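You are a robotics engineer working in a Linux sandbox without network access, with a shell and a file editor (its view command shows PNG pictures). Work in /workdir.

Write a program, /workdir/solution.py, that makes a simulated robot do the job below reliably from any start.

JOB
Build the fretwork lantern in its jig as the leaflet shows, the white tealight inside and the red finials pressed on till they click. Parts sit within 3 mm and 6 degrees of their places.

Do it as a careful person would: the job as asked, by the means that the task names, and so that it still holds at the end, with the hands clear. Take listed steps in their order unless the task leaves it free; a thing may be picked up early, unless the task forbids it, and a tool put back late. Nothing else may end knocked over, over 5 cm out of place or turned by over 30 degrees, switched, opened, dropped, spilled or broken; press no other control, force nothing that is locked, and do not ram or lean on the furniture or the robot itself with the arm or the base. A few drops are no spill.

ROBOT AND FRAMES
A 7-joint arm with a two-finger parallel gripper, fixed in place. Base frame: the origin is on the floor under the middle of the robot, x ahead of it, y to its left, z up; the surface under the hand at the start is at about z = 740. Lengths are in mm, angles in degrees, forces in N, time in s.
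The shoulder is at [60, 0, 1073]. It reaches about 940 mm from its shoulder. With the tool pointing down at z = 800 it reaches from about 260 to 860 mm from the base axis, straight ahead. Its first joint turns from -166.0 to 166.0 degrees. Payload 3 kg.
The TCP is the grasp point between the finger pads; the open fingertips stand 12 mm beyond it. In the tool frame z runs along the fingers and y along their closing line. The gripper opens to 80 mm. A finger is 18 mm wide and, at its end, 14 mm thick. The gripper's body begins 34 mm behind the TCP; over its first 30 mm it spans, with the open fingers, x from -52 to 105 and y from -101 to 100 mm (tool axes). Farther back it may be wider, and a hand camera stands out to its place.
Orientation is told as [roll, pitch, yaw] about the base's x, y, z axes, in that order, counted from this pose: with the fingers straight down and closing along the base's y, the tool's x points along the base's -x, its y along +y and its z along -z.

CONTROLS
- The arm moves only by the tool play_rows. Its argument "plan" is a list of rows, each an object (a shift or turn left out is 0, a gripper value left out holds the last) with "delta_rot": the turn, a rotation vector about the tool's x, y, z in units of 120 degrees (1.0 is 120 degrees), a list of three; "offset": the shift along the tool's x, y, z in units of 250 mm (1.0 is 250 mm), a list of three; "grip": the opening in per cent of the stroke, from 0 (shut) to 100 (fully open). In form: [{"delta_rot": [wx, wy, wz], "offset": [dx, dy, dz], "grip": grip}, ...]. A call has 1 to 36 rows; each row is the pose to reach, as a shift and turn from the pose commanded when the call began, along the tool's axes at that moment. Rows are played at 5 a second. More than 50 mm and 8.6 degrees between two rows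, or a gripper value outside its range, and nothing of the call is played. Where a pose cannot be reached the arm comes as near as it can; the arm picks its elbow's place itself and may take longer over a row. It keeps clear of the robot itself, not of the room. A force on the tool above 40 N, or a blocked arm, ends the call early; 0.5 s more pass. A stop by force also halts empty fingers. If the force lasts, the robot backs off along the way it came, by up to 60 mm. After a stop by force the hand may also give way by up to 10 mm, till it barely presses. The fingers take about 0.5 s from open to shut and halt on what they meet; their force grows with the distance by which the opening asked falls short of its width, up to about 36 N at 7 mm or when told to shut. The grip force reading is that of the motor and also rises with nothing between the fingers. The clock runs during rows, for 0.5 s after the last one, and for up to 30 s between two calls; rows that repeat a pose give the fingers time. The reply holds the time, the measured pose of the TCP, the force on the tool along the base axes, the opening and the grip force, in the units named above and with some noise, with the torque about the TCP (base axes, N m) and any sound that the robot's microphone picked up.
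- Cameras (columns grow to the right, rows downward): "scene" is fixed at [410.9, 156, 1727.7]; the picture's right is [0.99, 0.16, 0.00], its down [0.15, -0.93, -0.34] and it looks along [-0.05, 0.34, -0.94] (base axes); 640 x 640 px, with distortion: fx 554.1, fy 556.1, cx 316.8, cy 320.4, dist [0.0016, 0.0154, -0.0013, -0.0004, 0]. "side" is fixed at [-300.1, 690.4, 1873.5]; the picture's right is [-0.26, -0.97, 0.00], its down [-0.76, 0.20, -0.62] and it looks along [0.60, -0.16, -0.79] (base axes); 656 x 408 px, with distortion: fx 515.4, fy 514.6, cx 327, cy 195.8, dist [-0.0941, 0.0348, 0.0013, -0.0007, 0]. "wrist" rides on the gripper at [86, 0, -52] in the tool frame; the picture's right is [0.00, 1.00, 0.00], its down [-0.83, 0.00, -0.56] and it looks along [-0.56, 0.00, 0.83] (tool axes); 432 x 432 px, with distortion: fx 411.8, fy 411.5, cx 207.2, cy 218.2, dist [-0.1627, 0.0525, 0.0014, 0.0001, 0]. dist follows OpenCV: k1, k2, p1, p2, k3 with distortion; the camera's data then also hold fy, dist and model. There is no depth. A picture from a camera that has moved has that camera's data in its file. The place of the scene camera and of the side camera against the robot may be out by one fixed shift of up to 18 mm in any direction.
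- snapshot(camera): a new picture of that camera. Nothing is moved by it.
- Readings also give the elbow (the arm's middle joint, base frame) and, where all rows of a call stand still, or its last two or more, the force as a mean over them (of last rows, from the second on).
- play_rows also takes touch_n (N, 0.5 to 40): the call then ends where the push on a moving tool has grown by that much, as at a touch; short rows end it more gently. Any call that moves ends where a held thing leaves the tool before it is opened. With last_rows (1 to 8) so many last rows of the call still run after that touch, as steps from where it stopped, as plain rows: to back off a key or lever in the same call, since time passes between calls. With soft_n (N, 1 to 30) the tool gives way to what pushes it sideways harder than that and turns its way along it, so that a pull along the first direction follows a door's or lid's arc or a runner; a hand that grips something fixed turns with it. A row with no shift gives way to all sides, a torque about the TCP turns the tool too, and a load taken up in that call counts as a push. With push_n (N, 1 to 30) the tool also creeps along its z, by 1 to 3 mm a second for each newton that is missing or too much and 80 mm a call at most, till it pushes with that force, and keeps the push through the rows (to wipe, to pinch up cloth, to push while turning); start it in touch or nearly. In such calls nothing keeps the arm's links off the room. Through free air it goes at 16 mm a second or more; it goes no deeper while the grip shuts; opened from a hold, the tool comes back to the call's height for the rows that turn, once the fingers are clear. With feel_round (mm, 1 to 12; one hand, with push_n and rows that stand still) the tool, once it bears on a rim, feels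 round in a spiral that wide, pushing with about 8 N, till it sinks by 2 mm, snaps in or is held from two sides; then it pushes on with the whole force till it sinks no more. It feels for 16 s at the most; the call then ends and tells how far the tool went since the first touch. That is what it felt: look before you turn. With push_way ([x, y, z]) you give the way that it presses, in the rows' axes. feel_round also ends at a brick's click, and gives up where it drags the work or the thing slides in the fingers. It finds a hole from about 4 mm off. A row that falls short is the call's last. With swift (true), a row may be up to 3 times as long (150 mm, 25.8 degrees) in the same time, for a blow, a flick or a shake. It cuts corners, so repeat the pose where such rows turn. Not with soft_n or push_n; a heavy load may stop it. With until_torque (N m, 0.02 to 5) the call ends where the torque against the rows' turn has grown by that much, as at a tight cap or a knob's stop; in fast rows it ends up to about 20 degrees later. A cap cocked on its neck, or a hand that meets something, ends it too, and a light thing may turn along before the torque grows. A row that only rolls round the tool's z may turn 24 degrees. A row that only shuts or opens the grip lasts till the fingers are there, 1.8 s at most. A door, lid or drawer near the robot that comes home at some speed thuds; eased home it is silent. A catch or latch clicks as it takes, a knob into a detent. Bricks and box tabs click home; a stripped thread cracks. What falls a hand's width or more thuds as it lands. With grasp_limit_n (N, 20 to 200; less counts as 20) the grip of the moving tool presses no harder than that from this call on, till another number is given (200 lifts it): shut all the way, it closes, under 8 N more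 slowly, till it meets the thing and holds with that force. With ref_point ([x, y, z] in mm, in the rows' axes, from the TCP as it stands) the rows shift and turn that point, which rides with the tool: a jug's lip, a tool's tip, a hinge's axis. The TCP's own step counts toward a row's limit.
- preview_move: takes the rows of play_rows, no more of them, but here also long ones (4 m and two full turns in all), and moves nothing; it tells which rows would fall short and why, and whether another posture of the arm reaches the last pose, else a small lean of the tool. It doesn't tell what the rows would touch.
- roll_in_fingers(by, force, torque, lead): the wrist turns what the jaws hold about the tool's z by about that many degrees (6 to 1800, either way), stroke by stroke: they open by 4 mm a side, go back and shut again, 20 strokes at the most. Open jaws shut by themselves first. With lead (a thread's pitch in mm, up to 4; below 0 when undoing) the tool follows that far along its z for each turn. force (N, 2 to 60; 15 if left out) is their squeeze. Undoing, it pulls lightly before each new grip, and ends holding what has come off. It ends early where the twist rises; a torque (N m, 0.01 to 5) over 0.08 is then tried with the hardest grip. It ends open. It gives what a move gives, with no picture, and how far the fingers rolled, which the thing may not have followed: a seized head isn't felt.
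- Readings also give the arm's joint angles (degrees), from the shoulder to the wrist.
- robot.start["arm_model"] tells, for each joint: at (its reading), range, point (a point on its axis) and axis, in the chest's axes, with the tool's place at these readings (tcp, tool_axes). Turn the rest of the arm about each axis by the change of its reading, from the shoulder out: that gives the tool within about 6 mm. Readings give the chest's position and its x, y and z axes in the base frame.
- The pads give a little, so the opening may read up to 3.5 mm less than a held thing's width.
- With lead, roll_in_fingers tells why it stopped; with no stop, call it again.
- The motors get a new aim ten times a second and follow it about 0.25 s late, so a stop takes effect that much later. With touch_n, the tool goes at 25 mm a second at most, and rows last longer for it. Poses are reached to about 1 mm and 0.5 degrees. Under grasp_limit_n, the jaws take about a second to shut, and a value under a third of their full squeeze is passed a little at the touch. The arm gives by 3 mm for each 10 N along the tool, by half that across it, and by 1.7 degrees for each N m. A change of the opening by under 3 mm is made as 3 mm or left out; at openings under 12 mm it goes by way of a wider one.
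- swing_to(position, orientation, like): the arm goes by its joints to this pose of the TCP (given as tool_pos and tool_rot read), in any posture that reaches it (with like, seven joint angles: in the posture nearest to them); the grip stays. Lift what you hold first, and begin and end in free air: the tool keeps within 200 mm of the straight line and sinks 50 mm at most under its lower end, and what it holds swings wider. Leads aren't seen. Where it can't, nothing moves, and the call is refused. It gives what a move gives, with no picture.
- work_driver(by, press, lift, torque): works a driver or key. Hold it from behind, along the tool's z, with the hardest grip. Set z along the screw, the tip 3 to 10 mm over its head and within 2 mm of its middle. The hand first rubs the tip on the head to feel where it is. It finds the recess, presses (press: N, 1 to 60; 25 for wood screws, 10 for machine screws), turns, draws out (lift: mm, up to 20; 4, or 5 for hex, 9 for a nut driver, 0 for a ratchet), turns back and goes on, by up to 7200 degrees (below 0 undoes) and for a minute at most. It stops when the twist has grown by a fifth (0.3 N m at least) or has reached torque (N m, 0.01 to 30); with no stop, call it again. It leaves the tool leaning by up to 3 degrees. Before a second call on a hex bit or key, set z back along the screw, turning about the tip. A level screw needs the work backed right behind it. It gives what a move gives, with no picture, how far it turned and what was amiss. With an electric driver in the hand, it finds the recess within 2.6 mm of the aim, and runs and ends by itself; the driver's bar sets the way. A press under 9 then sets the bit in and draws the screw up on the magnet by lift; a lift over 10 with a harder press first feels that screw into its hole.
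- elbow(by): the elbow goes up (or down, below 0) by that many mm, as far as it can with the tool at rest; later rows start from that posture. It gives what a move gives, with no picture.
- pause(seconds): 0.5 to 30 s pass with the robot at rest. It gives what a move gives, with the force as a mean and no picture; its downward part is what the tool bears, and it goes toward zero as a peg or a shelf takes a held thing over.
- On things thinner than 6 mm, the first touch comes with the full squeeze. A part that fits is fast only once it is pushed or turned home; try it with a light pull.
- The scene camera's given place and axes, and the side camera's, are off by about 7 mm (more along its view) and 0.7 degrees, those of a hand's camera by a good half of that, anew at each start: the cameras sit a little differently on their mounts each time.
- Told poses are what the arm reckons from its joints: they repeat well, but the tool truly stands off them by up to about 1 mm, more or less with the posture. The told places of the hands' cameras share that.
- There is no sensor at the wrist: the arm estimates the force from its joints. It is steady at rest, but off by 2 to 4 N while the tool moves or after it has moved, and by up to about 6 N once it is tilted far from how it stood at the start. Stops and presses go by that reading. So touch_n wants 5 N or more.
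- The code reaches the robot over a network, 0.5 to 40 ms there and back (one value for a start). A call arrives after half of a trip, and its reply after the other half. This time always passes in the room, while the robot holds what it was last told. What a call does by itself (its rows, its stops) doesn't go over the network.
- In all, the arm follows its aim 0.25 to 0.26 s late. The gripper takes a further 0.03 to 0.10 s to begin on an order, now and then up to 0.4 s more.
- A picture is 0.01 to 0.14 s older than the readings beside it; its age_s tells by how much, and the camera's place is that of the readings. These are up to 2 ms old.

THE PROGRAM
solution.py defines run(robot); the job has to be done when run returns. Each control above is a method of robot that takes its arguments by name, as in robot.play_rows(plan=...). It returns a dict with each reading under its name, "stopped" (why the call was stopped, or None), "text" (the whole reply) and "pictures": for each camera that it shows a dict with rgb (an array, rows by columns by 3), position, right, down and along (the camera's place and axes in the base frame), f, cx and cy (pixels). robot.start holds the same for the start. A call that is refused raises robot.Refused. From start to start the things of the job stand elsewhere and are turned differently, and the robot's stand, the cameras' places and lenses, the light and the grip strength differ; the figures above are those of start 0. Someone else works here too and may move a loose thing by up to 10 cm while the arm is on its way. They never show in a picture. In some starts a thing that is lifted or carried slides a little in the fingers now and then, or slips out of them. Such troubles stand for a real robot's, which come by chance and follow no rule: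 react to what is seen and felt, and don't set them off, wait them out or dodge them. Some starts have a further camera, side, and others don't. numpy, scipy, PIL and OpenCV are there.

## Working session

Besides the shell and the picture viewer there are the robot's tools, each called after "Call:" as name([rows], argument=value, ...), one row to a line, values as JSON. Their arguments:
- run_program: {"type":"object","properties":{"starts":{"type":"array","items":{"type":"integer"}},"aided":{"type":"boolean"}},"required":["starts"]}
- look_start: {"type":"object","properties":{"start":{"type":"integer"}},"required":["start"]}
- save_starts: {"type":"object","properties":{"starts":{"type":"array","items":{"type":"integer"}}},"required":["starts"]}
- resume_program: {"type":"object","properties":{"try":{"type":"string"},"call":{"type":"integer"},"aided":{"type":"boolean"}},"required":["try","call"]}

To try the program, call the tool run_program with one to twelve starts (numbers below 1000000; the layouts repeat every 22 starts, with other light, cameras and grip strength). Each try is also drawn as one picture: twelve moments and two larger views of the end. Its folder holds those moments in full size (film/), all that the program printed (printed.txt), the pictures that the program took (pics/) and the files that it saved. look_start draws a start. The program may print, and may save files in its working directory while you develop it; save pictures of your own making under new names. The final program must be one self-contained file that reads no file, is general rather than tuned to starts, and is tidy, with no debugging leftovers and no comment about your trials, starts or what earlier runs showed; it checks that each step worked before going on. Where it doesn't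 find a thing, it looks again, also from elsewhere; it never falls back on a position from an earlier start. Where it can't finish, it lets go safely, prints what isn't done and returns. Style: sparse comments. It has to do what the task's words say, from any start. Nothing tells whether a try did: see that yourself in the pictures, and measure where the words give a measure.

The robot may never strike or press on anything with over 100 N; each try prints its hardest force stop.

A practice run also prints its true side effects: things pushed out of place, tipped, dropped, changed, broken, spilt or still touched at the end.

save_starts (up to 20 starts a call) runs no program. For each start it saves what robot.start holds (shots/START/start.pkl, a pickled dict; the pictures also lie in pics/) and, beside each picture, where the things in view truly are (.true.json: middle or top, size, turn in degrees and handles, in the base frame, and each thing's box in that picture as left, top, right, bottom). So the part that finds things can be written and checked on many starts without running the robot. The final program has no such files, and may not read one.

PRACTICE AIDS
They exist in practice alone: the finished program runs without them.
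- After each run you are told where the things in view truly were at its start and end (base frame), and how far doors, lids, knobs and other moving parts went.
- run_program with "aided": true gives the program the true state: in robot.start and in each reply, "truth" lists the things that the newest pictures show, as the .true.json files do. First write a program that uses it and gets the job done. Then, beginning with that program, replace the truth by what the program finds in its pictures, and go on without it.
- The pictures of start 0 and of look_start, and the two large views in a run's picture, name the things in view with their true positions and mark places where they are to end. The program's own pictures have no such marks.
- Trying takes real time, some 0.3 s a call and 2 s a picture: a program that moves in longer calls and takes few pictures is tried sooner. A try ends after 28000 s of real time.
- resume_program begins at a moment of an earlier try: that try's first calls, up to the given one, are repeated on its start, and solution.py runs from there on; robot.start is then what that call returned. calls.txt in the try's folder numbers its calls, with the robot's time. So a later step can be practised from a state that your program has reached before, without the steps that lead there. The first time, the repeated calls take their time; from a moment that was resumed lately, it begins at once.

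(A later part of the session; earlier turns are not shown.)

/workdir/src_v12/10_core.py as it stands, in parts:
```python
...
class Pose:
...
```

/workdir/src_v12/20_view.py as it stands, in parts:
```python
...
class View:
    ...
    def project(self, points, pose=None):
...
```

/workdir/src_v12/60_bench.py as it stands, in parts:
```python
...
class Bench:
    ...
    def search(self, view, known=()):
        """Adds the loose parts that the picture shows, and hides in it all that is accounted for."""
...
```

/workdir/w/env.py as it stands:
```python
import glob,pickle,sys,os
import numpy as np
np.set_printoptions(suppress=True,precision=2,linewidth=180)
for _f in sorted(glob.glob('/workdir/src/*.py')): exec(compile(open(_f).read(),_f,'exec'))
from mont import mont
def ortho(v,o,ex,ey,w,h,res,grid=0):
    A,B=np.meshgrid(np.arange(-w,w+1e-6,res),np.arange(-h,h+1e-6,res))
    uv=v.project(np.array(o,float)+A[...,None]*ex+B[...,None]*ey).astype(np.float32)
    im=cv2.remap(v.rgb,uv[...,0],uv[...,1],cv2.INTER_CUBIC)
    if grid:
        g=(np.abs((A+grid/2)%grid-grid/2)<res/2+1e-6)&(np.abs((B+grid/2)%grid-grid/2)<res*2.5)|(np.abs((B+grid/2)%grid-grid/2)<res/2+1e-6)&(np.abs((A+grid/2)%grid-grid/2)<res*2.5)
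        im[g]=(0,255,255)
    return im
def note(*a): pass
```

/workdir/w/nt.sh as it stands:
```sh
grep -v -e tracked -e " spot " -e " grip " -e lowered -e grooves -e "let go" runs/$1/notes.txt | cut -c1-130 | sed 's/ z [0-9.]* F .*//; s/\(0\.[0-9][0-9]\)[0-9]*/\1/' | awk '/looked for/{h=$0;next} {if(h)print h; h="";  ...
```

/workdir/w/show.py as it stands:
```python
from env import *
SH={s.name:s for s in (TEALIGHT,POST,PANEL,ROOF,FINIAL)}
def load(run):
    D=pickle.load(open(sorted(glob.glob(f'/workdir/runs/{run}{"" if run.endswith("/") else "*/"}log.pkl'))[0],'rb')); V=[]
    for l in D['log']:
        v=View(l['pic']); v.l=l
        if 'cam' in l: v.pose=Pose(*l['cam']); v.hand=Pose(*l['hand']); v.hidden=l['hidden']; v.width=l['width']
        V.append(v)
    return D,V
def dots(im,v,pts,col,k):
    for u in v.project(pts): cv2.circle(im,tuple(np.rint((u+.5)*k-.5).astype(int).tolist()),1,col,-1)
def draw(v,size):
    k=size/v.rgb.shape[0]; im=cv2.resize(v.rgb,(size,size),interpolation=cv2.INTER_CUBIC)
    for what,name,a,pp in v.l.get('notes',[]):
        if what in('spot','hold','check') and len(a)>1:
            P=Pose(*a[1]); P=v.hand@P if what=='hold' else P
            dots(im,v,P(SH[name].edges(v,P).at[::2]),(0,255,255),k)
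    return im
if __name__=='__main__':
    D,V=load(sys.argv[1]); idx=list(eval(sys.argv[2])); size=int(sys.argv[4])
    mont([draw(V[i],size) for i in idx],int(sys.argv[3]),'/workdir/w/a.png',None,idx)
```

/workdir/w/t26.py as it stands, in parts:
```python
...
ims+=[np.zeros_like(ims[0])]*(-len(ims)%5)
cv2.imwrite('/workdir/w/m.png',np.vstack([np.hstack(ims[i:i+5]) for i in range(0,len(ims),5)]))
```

```bash
cd /workdir; for d in runs/056_*; do r=${d#runs/}; echo "== $r"; bash w/nt.sh $r 200 | sed -n '/DROP/,$p' | grep -v -e " check " -e "at wall" | head -14 | cut -c1-100; done
```

```text
== 056_start0
DROP panel 0.62 at [-15.7  126.59 272.68]
 399.3 #70 MISHAP  dropped (dev)
 444.6 #79 looked for  panel 0.89 [ 34.13 114.6   24.58] [ 0.93 -0.37  0.  ]
 444.6 #79 take down panel 8
 631.1 #106 push panel [ 57.69 173.57  35.83] [-17.81 -44.57   0.  ] [   0.    0. -157.]
 684.5 #114 looked for  panel 0.93 [24.38 90.08 17.41] [ 0.94 -0.33  0.1 ]
 702.1 #114 push panel [103.28  90.08  25.06] [-68.   0.   0.] [ 0. -0. 45.]
 751.4 #122 looked for  panel 0.93 [-6.58 91.44 16.47] [ 0.99 -0.15  0.05]
 770.4 #122 push panel [65.5  83.44 26.04] [-188.    0.    0.] [ -0.  -0. 135.]
 829.2 #130 looked for  panel 0.85 [-114.64  102.9     3.25] [ 1.   -0.01  0.  ]
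 829.2 #130 take down panel 3
 906.5 #142 push panel [-115.53   39.37   15.15] [ 0.39 28.    0.  ] [  0.   0. 134.]
 955.5 #150 looked for  panel 0.87 [-113.91  105.36    2.56] [ 1.   -0.01 -0.01]
 971.1 #150 push panel [-185.39  103.89   13.99] [28.   -0.39  0.  ] [ 0. -0. 44.]
== 056_start11
DROP panel 0.37 at [ 52.69 200.99 276.58]
 510.8 #90 MISHAP  dropped (dev)
 556.2 #99 looked for  panel 0.98 [ 95.92 184.29  25.58] [ 0.26 -0.97 -0.01]
 576.1 #99 push panel [114.15 115.91  36.2 ] [-27.83 104.35   0.  ] [ 0.  0. 15.]
 630.3 #107 looked for  panel 0.94 [ 70.73 282.1   26.79] [ 0.26 -0.97  0.01]
 651.9 #107 push panel [ 96.53 215.72  40.49] [-47.99 181.77   0.  ] [  -0.   20. -165.]
 659.6    >> None {} thud, thud
 728.4 #118 looked for  panel 0.48 [ 72.68 285.26  15.37] [ 0.    1.   -0.01]
 952.2 #156 looked for  panel 0 None None
TROUBLE 8 a panel is nowhere to be seen
== 056_start13
DROP panel 0.59 at [-21.74 144.62 273.07]
 384.0 #71 MISHAP  dropped (dev)
 433.1 #80 looked for  panel 0.88 [ 24.53 133.5   22.44] [ 0.82 -0.56 -0.08]
 455.2 #80 push panel [110.63 133.5   31.56] [-188.    0.    0.] [  0.  -0. -90.]
 515.0 #88 looked for  panel 0.90 [-125.63   90.46   13.09] [0.91 0.4  0.09]
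 534.7 #88 push panel [-63.93 126.04  26.48] [-80.69 -35.11   0.  ] [  0.  -0. -66.]
 588.8 #96 looked for  panel 0.87 [-127.11   87.93    2.32] [ 0.92  0.38 -0.01]
 607.1 #96 push panel [-64.85 122.51  13.2 ] [-62.78 -26.12   0.  ] [  0.   0. -67.]
 660.3 #104 looked for  panel 0.88 [-182.78   64.77    2.6 ] [0.92 0.39 0.  ]
 681.6 #104 push panel [-183.05   -4.27   14.24] [-18.6   44.25   0.  ] [  0.   0. 113.]
 733.4 #112 looked for  panel 0.90 [-189.46   98.61    2.55] [0.97 0.24 0.  ]
 748.9 #112 push panel [-173.93   37.     14.37] [-21.5   85.33   0.  ] [ 0.  0. 14.]
 801.8 #120 looked for  panel 0.88 [-208.85  176.91    2.76] [0.97 0.24 0.01]
 817.8    >> stopped in row 13: the force on the tool passed its limit at 40 N (the readings are fro
== 056_start16
DROP panel 0.67 at [-10.74 105.54 274.19]
 372.2 #71 MISHAP  dropped (dev)
 419.9 #80 looked for  panel 0.74 [-68.64  63.76  42.46] [-0.82 -0.57  0.  ]
 444.5 #80 push panel [-82.12  12.76  96.84] [-48.   0.   0.] [  0.   0. 180.]
 497.9 #88 looked for  panel 0.82 [-68.75  63.77  42.46] [-0.82 -0.57  0.  ]
 516.2 #88 push panel [-82.12  12.76  96.84] [-48.   0.   0.] [  0.   0. -90.]
 568.9 #96 looked for  panel 0.81 [-68.58  63.85  41.98] [-0.82 -0.57 -0.  ]
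 594.8 #96 push panel [-82.12  12.76  96.84] [-48.   0.   0.] [  -0.    0. -180.]
 647.5 #104 looked for  panel 0.82 [-68.44  63.81  42.15] [-0.82 -0.57 -0.  ]
 668.7 #104 push panel [-82.12  12.76  96.84] [-48.   0.   0.] [  0.  -0. -90.]
 719.3 #112 looked for  panel 0.80 [-68.73  63.65  42.42] [-0.82 -0.57  0.  ]
 741.8 #112 push panel [-82.12  12.76  96.84] [-48.   0.   0.] [   0.   -0. -180.]
 792.5 #120 looked for  panel 0.82 [-68.76  63.7   42.49] [-0.82 -0.57  0.  ]
 810.9 #120 push panel [-82.12  12.76  96.84] [-48.   0.   0.] [  0.   0. -90.]
== 056_start19
DROP panel 0.71 at [-32.61  40.7  275.29]
 396.6 #68 MISHAP  dropped (dev)
 445.3 #77 looked for  panel 0.92 [-23.41 127.05  59.23] [0.   0.89 0.45]
== 056_start3
DROP panel 0.48 at [ 57.55 155.95 276.89]
 305.7 #59 MISHAP  dropped (dev)
 350.9 #68 looked for  panel 0.95 [ -2.61 190.88  24.86] [-1.  0.  0.]
 374.6 #68 push panel [ 68.14 182.88  35.97] [-188.    0.    0.] [ 0. -0. 90.]
 435.6 #76 looked for  panel 0.92 [-169.44  192.53    2.76] [-1.    0.    0.01]
 454.0 #76 push panel [-169.29  256.07   13.2 ] [ -0.07 -28.     0.  ] [0. 0. 0.]
 501.6 #84 looked for  panel 0.89 [-170.07  172.22    2.89] [-1. -0.  0.]
 517.8 #84 push panel [-241.9   172.22   13.2 ] [27.9 -0.   0. ] [ -0.   0. -90.]
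 574.2 #92 looked for  panel 0.80 [-122.33  173.28   50.47] [0. 0. 1.]
== 056_start5
DROP panel 0.75 at [-41.75  19.77 254.83]
 402.8 #71 MISHAP  dropped (dev)
 450.5 #80 looked for  panel 0.81 [-31.88  50.95  72.31] [ 0. -0.  1.]
== 056_start8
DROP panel 0.48 at [ 80.1  124.26 282.91]
 250.5 #50 MISHAP  dropped (dev)
 296.7 #59 looked for  panel 0.88 [ 46.03 185.26  25.01] [-0.75  0.66  0.01]
 321.5 #60 push panel [129.15 169.26  35.73] [-108.    0.    0.] [  0.   0. -30.]
 372.0 #68 looked for  panel 0.87 [ 38.29 184.51  24.97] [-0.73  0.68  0.01]
 391.1 #68 push panel [124.67 184.51  35.85] [-48.   0.   0.] [ 0. -0. -0.]
 441.9 #76 looked for  panel 0.85 [ 14.39 184.13  24.96] [-0.45  0.89  0.02]
 463.4 #76 push panel [ 89.08 184.13  35.83] [-188.    0.    0.] [-0. -0. 90.]
 519.6 #84 looked for  panel 0.89 [-153.99  185.91   15.15] [ 0.  1. -0.]
 540.1 #84 push panel [-92.12 201.91  36.04] [-48.   0.   0.] [  0. -20.  90.]
 588.1 #92 looked for  panel 0.79 [-163.59  185.33    2.15] [ 0.    1.   -0.01]
 605.3 #92 push panel [-228.14  185.33   13.2 ] [14.14 -0.    0.  ] [  0.   0. -90.]
 660.2 #100 looked for  panel 0.83 [-122.38  185.84   42.5 ] [0.01 1.   0.  ]
 686.7    >> the held thing left the tool; the commanded pose is now the measured one {} None
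```

```bash
cd /workdir && bash w/nt.sh 056_start0 400 | sed -n '/DROP/,$p' | grep -v -e " check " | sed -n 15,62p | cut -c1-105; grep -B3 "passed its limit" runs/056_start13/notes.txt runs/056_start0/notes.txt | grep -v tracked | cut -d: -f2- | cut -c1-230 | sed 's/.*notes.txt-//'; cat > w/t27.py <<'EOF'
from show import *
def sheet(items,size=260,cols=5):
    ims=[]
    for run,idx,c,w in items:
        D,V=load(run); site=Pose(*D['site'])
        for i in idx:
            v=V[i]
            if v.l.get('scene'):
                u=v.project(site([*c,20])); im=v.rgb[max(0,int(u[1])-w):int(u[1])+w,max(0,int(u[0])-w):int(u[0])+w]
            else: im=v.rgb
            im=cv2.resize(im,(size,size),interpolation=cv2.INTER_AREA)[...,::-1].copy(); cv2.putText(im,f'{run[9:-1]}#{i}',(5,20),0,0.6,(0,255,255),2); ims.append(im)
    ims+=[np.zeros_like(ims[0])]*(-len(ims)%cols)
    cv2.imwrite('/workdir/w/m.png',np.vstack([np.hstack(ims[i:i+cols]) for i in range(0,len(ims),cols)]))
if __name__=='__main__': sheet(eval(sys.argv[1]))
EOF
python3 w/t27.py "[('056_start11/',[92,100,108,110,111],(50,220),130),('056_start16/',[73,75,77,78,79],(-50,80),110)]"
```

```text
1015.8 #158 looked for  panel 0.81 [-112.69  105.61    3.13] [ 1.   -0.03 -0.  ]
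1035.0 #158 push panel [-183.41  107.84   13.94] [27.99 -0.88  0.  ] [  -0.    0. -137.]
1081.4 #166 looked for  panel 0.88 [-111.83  105.41    2.81] [ 1.   -0.05 -0.  ]
1094.0 #166 push panel [-183.41  107.84   16.29] [27.99 -0.88  0.  ] [  0.  20. -47.]
1139.6 #174 looked for  panel 0.85 [-111.69  105.18    2.98] [ 1.   -0.06  0.  ]
1154.4 #174 push panel [-183.15  115.84   13.77] [27.99 -0.88  0.  ] [ 0.  0. 43.]
1200.4 #182 looked for  panel 0.88 [-111.    104.98    2.82] [ 1.   -0.07 -0.  ]
1217.8 #182 push panel [-183.66   99.85   14.28] [27.99 -0.88  0.  ] [  0.   0. 133.]
1263.9 #190 looked for  panel 0.84 [-111.08  104.98    2.86] [ 1.   -0.07  0.  ]
1281.5 #190 push panel [-183.66   99.85   14.28] [27.99 -0.88  0.  ] [  0.   0. -47.]
1328.4 #198 looked for  panel 0.86 [-110.93  104.97    3.  ] [ 1.   -0.08  0.  ]
1348.1 #198 push panel [-183.41  107.84   16.29] [27.99 -0.88  0.  ] [  0. -20. 133.]
1392.7 #206 looked for  panel 0.86 [-110.82  104.85    2.85] [ 1.   -0.09  0.  ]
1412.1 #206 push panel [-114.69   42.1    17.45] [ 0.88 27.99  0.  ] [  -0.   20. -137.]
1460.5 #214 looked for  panel 0.88 [-110.47  104.43    2.71] [ 1.   -0.08 -0.01]
1479.0 #214 push panel [-114.69   42.1    17.45] [ 0.88 27.99  0.  ] [  0. -20.  43.]
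1480.6    >> stopped in row 6: the force on the tool passed its limit at 40 N (the readings are from af {
1528.2 #222 looked for  panel 0.90 [-110.76  101.86    2.8 ] [ 1.   -0.08 -0.01]
1547.8 #222 push panel [-40.21  96.27  13.26] [-27.91   2.21   0.  ] [ -0.  -0. 130.]
1595.2 #230 looked for  panel 0.85 [-131.67  104.19    3.08] [ 1.   -0.08  0.  ]
1869.8 #271 MISHAP  the panel does not go in
1925.0 #280 looked for  panel 0.93 [-153.25  290.32   15.57] [-0.96  0.01 -0.27]
1947.1 #280 push panel [-60.49 106.25  16.1 ] [-87.69   7.35   0.  ] [  0. -20. -50.]
1998.9 #288 looked for  panel 0.82 [-211.4   107.01    3.26] [ 1.   -0.02  0.  ]
2020.5 #288 push panel [-212.96   43.49   15.2 ] [ 1.67 67.98  0.  ] [-0.  0. 44.]
2068.2 #296 looked for  panel 0.86 [-209.38  167.4     3.08] [ 1.   -0.02  0.  ]
2087.3 #296 push panel [-282.14  167.4    13.2 ] [68.14  0.    0.  ] [ -0.  -0. -45.]
2091.6 #296 at wall panel 99.09977660494314 -1.3782995606275108
2145.3 #304 looked for  panel 0.77 [-122.91  167.52   50.43] [ 0.  0. -1.]
2194.3 #308 MISHAP  the panel is not between the fingers
2242.6 #317 looked for  panel 0.76 [-243.51 -232.79    2.74] [-0.71  0.71  0.  ]
2267.6 #317 push panel [-274.26 -163.59   14.03] [ 47.95 -48.21   0.  ] [ 0. -0. -0.]
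2324.3 #325 looked for  panel 0.76 [-214.1  -277.33    2.6 ] [-0.56  0.83 -0.  ]
2345.1 #325 push panel [-281.91 -290.12   13.63] [39.93 26.64  0.  ] [ -0.   0. -11.]
2399.6 #333 looked for  panel 0.81 [-179.27 -265.97    2.66] [-0.36  0.93  0.02]
2457.2 #336 push panel [-153.75 -331.99   13.2 ] [-24.52  63.43   0.  ] [  0.  -0. -24.]
2512.3 #344 looked for  panel 0.77 [-198.89 -213.57    2.55] [-0.36  0.93  0.01]
2538.2 #344 push panel [-139.68 -190.63   13.66] [-26.11 -10.12   0.  ] [ 0. -0. 66.]
2589.9 #352 looked for  panel 0.82 [-214.02 -219.93    2.51] [-0.36  0.93  0.02]
2610.4 #352 push panel [-188.84 -286.08   13.2 ] [-9.96 26.17  0.  ] [ -0.  -0. -24.]
2664.7 #360 looked for  panel 0.81 [-219.16 -205.15    2.71] [-0.35  0.94  0.01]
2688.3 #360 push panel [-159.73 -182.71   13.31] [-26.19  -9.89   0.  ] [-0.  0. 65.]
2743.6 #368 looked for  panel 0.82 [-233.59 -211.21    2.56] [-0.35  0.94  0.02]
2766.3 #368 push panel [-293.15 -233.23   13.59] [26.26  9.71  0.  ] [ -0.   0. -25.]
2817.3 #376 looked for  panel 0.81 [-214.33 -204.22    2.81] [-0.35  0.94  0.02]
2837.8 #376 push panel [-154.78 -182.15   13.56] [-26.26  -9.73   0.  ] [  0.   0. -25.]
2888.9 #384 looked for  panel 0.83 [-233.47 -210.96    2.7 ] [-0.34  0.94  0.02]
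2912.7 #384 push panel [-293.21 -232.5    13.76] [26.34  9.5   0.  ] [ -0.   0. 155.]
 778.0 #116 looked for  panel 0.9436997319034852 [-208.8   176.8     3.56] [0.97 0.24 0.  ] z 1061.0 F [-2.1 -0.3  1.1] 
 801.8 #120 looked for  panel 0.8895927601809954 [-208.85  176.91    2.76] [0.97 0.24 0.01] z 936.6 F [-0.7  0.1  0.7] 
 817.8    >> stopped in row 13: the force on the tool passed its limit at 40 N (the readings are from a {} None z 752.4 F [-0.6  0.7  1.5] w 0.0
--
1460.5 #214 looked for  panel 0.883177570093458 [-110.47  104.43    2.71] [ 1.   -0.08 -0.01] z 937.5 F [ 0.2 -1.7  0.5] 
1479.0 #214 push panel [-114.69   42.1    17.45] [ 0.88 27.99  0.  ] [  0. -20.  43.] z 757.7 F [-0.3 -1.2  1.2] 
1480.6    >> stopped in row 6: the force on the tool passed its limit at 40 N (the readings are from af {} None z 758.2 F [0.1 0.  2.1] w 0.0
--
3040.8 #400 looked for  panel 0.8232094288304623 [-221.61 -189.9     2.56] [-0.32  0.95  0.02] z 936.4 F [1.  0.3 1.7] 
3062.3 #400 push panel [-199.2  -257.04   13.2 ] [-59.52 178.33   0.  ] [  0.  -0. -27.] z 752.9 F [0.9 0.1 1.1] 
3076.9    >> stopped in row 1: the force on the tool passed its limit at 40 N (the readings are from af {} None z 752.4 F [ 0.2 -1.3  3.8] w 0.0
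```

View /workdir/w/m.png

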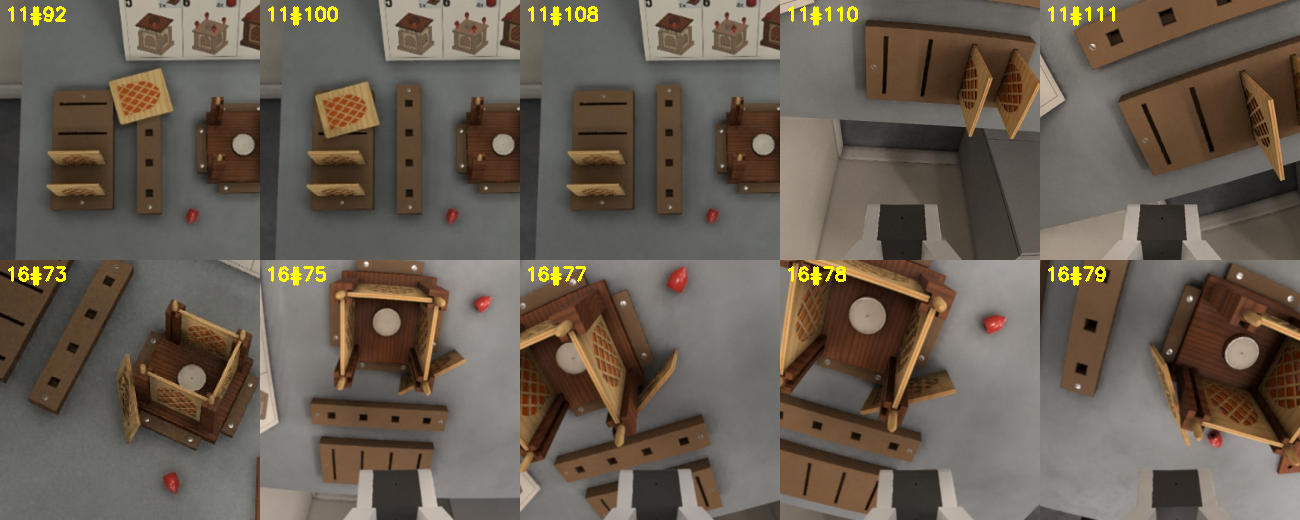

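```bash
cd /workdir && awk '$1>1600 && $1<1875 || $1>2145 && $1<2200' runs/056_start0/notes.txt | grep -v -e tracked -e grooves -e "post" | cut -c1-150; grep -n "def raise_panel" -A32 src/85_mend.py | tail -16; grep -n "^LANE\|^RACK_ENDS\|^LANTERN" src/*.py
```

```text
1727.1 #256 spot panel 0.94 moved [-0.18 -0.85  0.  ] 0.0 site [ 27.27 289.52   4.  ] 
1735.3 #256 grip panel 3.5 F 35.7 [-0.7 -0.4 -0.1] err [ 0.32  0.37 -0.34 -0.13  0.33 -0.19] rot [  0.   0. 135.] q [ 72.  66.   2.  48.  -3.  66. -61
1752.0 #259 lowered panel [ 0.28 -0.25 -0.12] z 852.3 F [ 0.2 -1.   3.6] 
1754.5 #261 check panel 0.62 [-0.48 -0.67  1.37]
1762.8 #262 spot panel 0.94 moved [-0.75  0.03  0.  ] 0.2 site [-28.51 290.54   4.  ] 
1771.0 #262 grip panel 3.5 F 36.3 [-0.7 -0.7 -1.1] err [-0.54  0.34  0.4   0.06 -0.17  0.01] rot [ -0.  -0. 135.] q [ 73.  52.   3.  75.  -3.  53. -58
1786.2 #265 lowered panel [0.41 0.14 0.15] z 851.3 F [ 0.4 -0.7  3.2] 
1788.7 #267 check panel 0.68 [ 1.28 -0.97  0.78]
1797.1 #268 spot panel 0.57 moved [-6.46 -0.02  0.  ] 0.1 site [-88.59 294.54   4.  ] 
1802.5 #268 grip panel 3.5 F 36.3 [1.  1.5 1.2] err [ 0.52 -1.81  0.04  0.36 -0.07 -0.01] rot [ -0.  -0. 135.] q [ 75.  43.   3.  92.  -3.  46. -56.]
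1818.5 #271 lowered panel [ 0.37  0.64 18.71] z 870.3 F [-1.1  0.4  1.5] STOP
1828.7 #271 lowered panel [ 0.17  0.94 18.71] z 870.3 F [-1.1  1.1  1.1] STOP
1838.5 #271 lowered panel [-0.26 -0.13 18.52] z 870.1 F [ 0.6 -0.5  1.4] STOP
1847.9 #271 lowered panel [ 0.3   1.02 19.01] z 870.6 F [-1.5  0.6 -0.3] STOP
1857.9 #271 lowered panel [ 0.55  1.11 18.42] z 870.0 F [-0.8 -0.4 -0.7] STOP
1867.9 #271 lowered panel [ 0.39  0.87 18.51] z 870.1 F [-1.  -0.9 -0.4] STOP
1869.8 #271 MISHAP  the panel does not go in z 966.5 F [ 0.2 -0.3  0. ] 
1869.8 #272 let go panel z 966.5 F [ 0.2 -0.3  0. ] 
2145.3 #304 looked for  panel 0.7751842751842751 [-122.91  167.52   50.43] [ 0.  0. -1.] z 984.2 F [ 0.6 -1.  -0.1] 
2160.9 #305 spot panel 1.00 moved [-0.04 -0.28 -0.01] 0.1 site [-123.17  167.35  100.17] 
2166.6 #305 grip panel 3.5 F 36.0 [ 1.5 -1.6 -0.7] err [-0.56  0.02 -0.25 -0.19 -0.12 -0.26] rot [  0.  34. 136.] q [ 80.  41.  -0.  94. -30.  68. -40
2188.6 #308 spot panel 0.29 moved [0.23 0.54 0.15] 0.4 site [-174.1  -235.14   42.65] 
2194.3 #308 grip panel 0.0 F 28.0 [ 1.5 -0.4  1.7] err [ 0.55 -0.08  0.02  0.14 -0.47 -0.15] rot [  0.  45. 180.] q [  33.   14.    4.  148. -126.   3
2194.3 #308 MISHAP  the panel is not between the fingers z 813.0 F [ 1.5 -0.4  1.7] 
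2194.3 #309 let go  z 813.0 F [ 1.5 -0.4  1.7] 
186-
187-        def unturned(points):
188-            return 2 * np.abs(np.linalg.norm(points - part.middle, axis=1) - 1.3 * abs(skew)) + 0.3 * off_zone(points)
189-
190-        if part.middle[2] > self.bench.table + 6 and self.shove(part, off_lane):
191-            return True
192-        return bool(zones) and (abs(skew) >= 22 and self.shove(part, unturned, 27 * np.sign(skew)) or self.shove(part, off_zone))
193-
194-    def turn_up(self, part, wall, yaw, q, square):
195-        """Pushes a flat panel against the wall; if it lay square to that, goes on to stand it up there."""
196-        arm = self.arm
197-        start, end = (arc(wall, yaw, length, [0])[0] for length in (wall.inv()(part.pose(PANEL.pieces[0]))[:, 0].max() + 8, 80))
198-        self.push(part, start, q, end.p - start.p)
199-        length = wall.inv()(arm.pose.p)[0] - 14
200-        note("at wall", part, length, wrap(part.pose.yaw - wall.yaw, 90))
201-        if square and length < 103:
src/40_kit.py:70:LANTERN = Box([-66, -66, 0], [66, 66, 157])
src/40_kit.py:72:RACK_ENDS = [(Pose([-110, PANEL_ROW, 0], Rz(180)), 55), (Pose([-120, POST_ROW, 0], Rz(180)), 22)]
src/40_kit.py:73:LANE = Box([-225, -400, 0], [-185, 400, 200])
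```

```bash
cd /workdir && python3 w/show.py 056_start0/ "[262,268,308]" 3 432
```

```text
Traceback (most recent call last):
  File "/workdir/w/show.py", line 20, in <module>
    D,V=load(sys.argv[1]); idx=list(eval(sys.argv[2])); size=int(sys.argv[4])
        ~~~~^^^^^^^^^^^^^
  File "/workdir/w/show.py", line 4, in load
    D=pickle.load(open(sorted(glob.glob(f'/workdir/runs/{run}{"" if run.endswith("/") else "*/"}log.pkl'))[0],'rb')); V=[]
AttributeError: Can't get attribute 'Refused' on <module '__main__' from '/workdir/w/show.py'>
```

View /workdir/w/a.png

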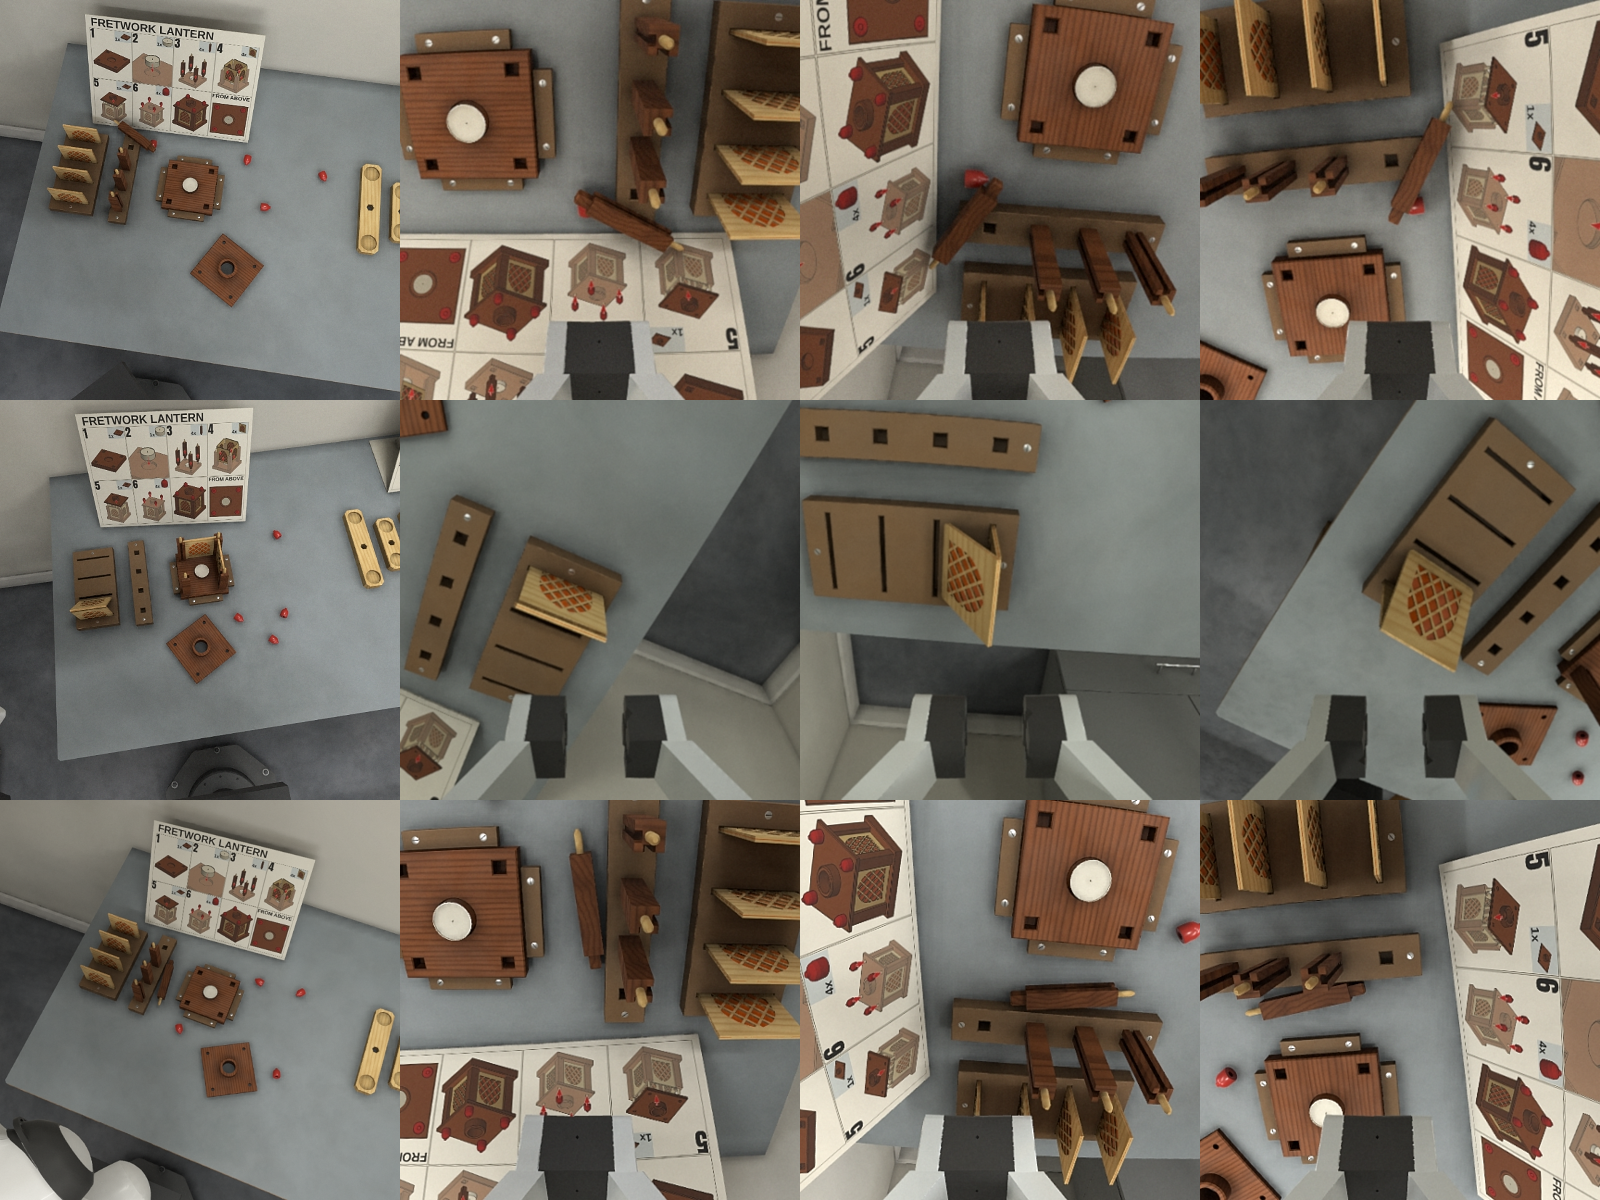

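```bash
cd /workdir && grep -n "Refused\|>>" runs/056_start0/notes.txt | head -5 | cut -c1-200; grep MISHAP runs/056_start0/notes.txt | cut -c1-200 | sort -k4 | awk '{$1="";$2="";print}' | cut -c1-150 | sed 's/ z [0-9.]* F.*//' | uniq -c; sed -i 's/^def load(run):/class Refused(Exception): pass\nimport __main__; __main__.Refused=Refused\ndef load(run):/' w/show.py; python3 w/show.py 056_start0/ "[262,268,308]" 3 432
```

```text
47: 398.2    >> None {} thud z 1012.6 F [0.  0.8 0.4] w 11.6
155:1480.6    >> stopped in row 6: the force on the tool passed its limit at 40 N (the readings are from af {} None z 758.2 F [0.1 0.  2.1] w 0.0
297:3076.9    >> stopped in row 1: the force on the tool passed its limit at 40 N (the readings are from af {} None z 752.4 F [ 0.2 -1.3  3.8] w 0.0
305:3158.6    >> None {'out of reach, approached as far as the arm can': 'row 3 (row 3: joint 5, 6 at its end (1 is at the shoulder); short by 12.0 mm and 0.0 degrees)'} None z 928.6 F [-0.5  0.2  0.2
      1   MISHAP dropped (dev)
      9   MISHAP no panel can be taken
      1   MISHAP the fingers met something beside the panel
      1   MISHAP the panel does not go in
      1   MISHAP the panel is not between the fingers
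```

View /workdir/w/a.png

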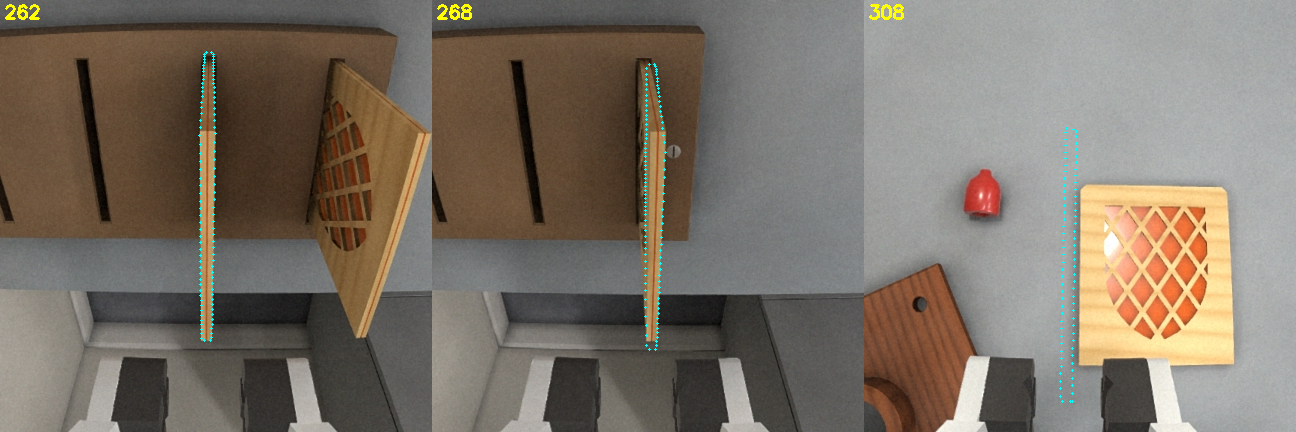

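```bash
cd /workdir && python3 - <<'EOF'
import glob,re,numpy as np
n=0;bad=[]
for f in sorted(glob.glob('runs/0[2-5]*/notes.txt')):
    for l in open(f):
        m=re.search(r'#(\d+) spot panel ([\d.]+) moved \[(.*?)\] ([\d.]+) site \[(.*?)\]',l)
        if m:
            s=np.array(m[5].split(),float)
            if abs(s[2]-4)<0.01 and s[1]>270:
                n+=1; d=np.linalg.norm(np.array(m[3].split(),float))
                if d>2 or abs(s[1]-290)>2: bad.append((f.split('/')[1],int(m[1]),m[2],s.round(1).tolist()))
print(n,len(bad)); [print(b) for b in bad[:20]]
EOF
grep -n "def spot" -A22 src/80_take.py
```

```text
284 28
('027_start53', 49, '0.90', [83.3, 294.1, 4.0])
('027_start53', 67, '0.98', [-84.9, 293.8, 4.0])
('027_start59', 46, '0.85', [84.0, 292.7, 4.0])
('027_start59', 52, '0.88', [28.0, 287.6, 4.0])
('027_start59', 58, '0.89', [-28.0, 287.9, 4.0])
('027_start59', 64, '0.88', [-84.1, 287.8, 4.0])
('027_start60', 55, '0.89', [27.0, 288.0, 4.0])
('027_start64', 68, '0.89', [-28.0, 287.8, 4.0])
('027_start65', 46, '0.92', [83.4, 287.4, 4.0])
('027_start65', 52, '0.88', [27.6, 287.0, 4.0])
('027_start65', 58, '0.88', [-28.4, 287.5, 4.0])
('027_start67', 46, '0.90', [84.1, 287.8, 4.0])
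('032_start68', 61, '0.98', [84.4, 293.1, 4.0])
('032_start68', 67, '0.91', [28.3, 287.8, 4.0])
('034_start14', 55, '0.89', [83.7, 287.6, 4.0])
('034_start14', 159, '0.89', [84.0, 287.5, 4.0])
('034_start14', 165, '0.89', [28.1, 287.6, 4.0])
('034_start14', 171, '0.89', [-28.2, 287.9, 4.0])
('034_start14', 177, '0.89', [-84.0, 287.8, 4.0])
('034_start21', 164, '0.58', [86.7, 291.4, 4.0])
16:    def spot(self, part, view):
17-        """Takes the part's pose afresh from a close view."""
18-        shape, spot = part.shape, Pose(part.middle).at_height(self.bench.table)
19-        kinds, reach, spread, least = [[part.pose]], 12, ON_TABLE, 0.55
20-        if part.astray:
21-            view.block(self.bench.obstacles(part))
22-            reach, spread, least = 2, (1, 1, 1, 0.5, 0.5, 0.5), 0.25
23-        elif shape is FINIAL:
24-            kinds = [resting(FINIAL, spot), [spot @ Pose(R=Rz(yaw)) @ ON_SHOULDER for yaw in range(0, 360, 15)]]
25-        elif shape is TEALIGHT:
26-            spread = (*ON_TABLE[:5], 0.01)
27-        elif shape is ROOF or part.pose.R[2, 2] < 0.9:
28-            kinds = [[part.pose.turned(spot, yaw) for yaw in (-3, 0, 3)]]
29-        else:
30-            reach, spread, least = 3, (*ON_TABLE[:5], 3), 0.3
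31-        share, pose = best(locate(view, shape, guesses, Pose(part.middle), reach, spread) for guesses in kinds)
32-        note("spot", part, share, pose)
33-        if share < least:
34-            raise Mishap(f"the {shape.name} is not where it was")
35-        part.pose, part.slack = pose, 0.5
36-
37-    def staleness(self, poses):
38-        """A cost for each time that about the same pose has been tried."""
```

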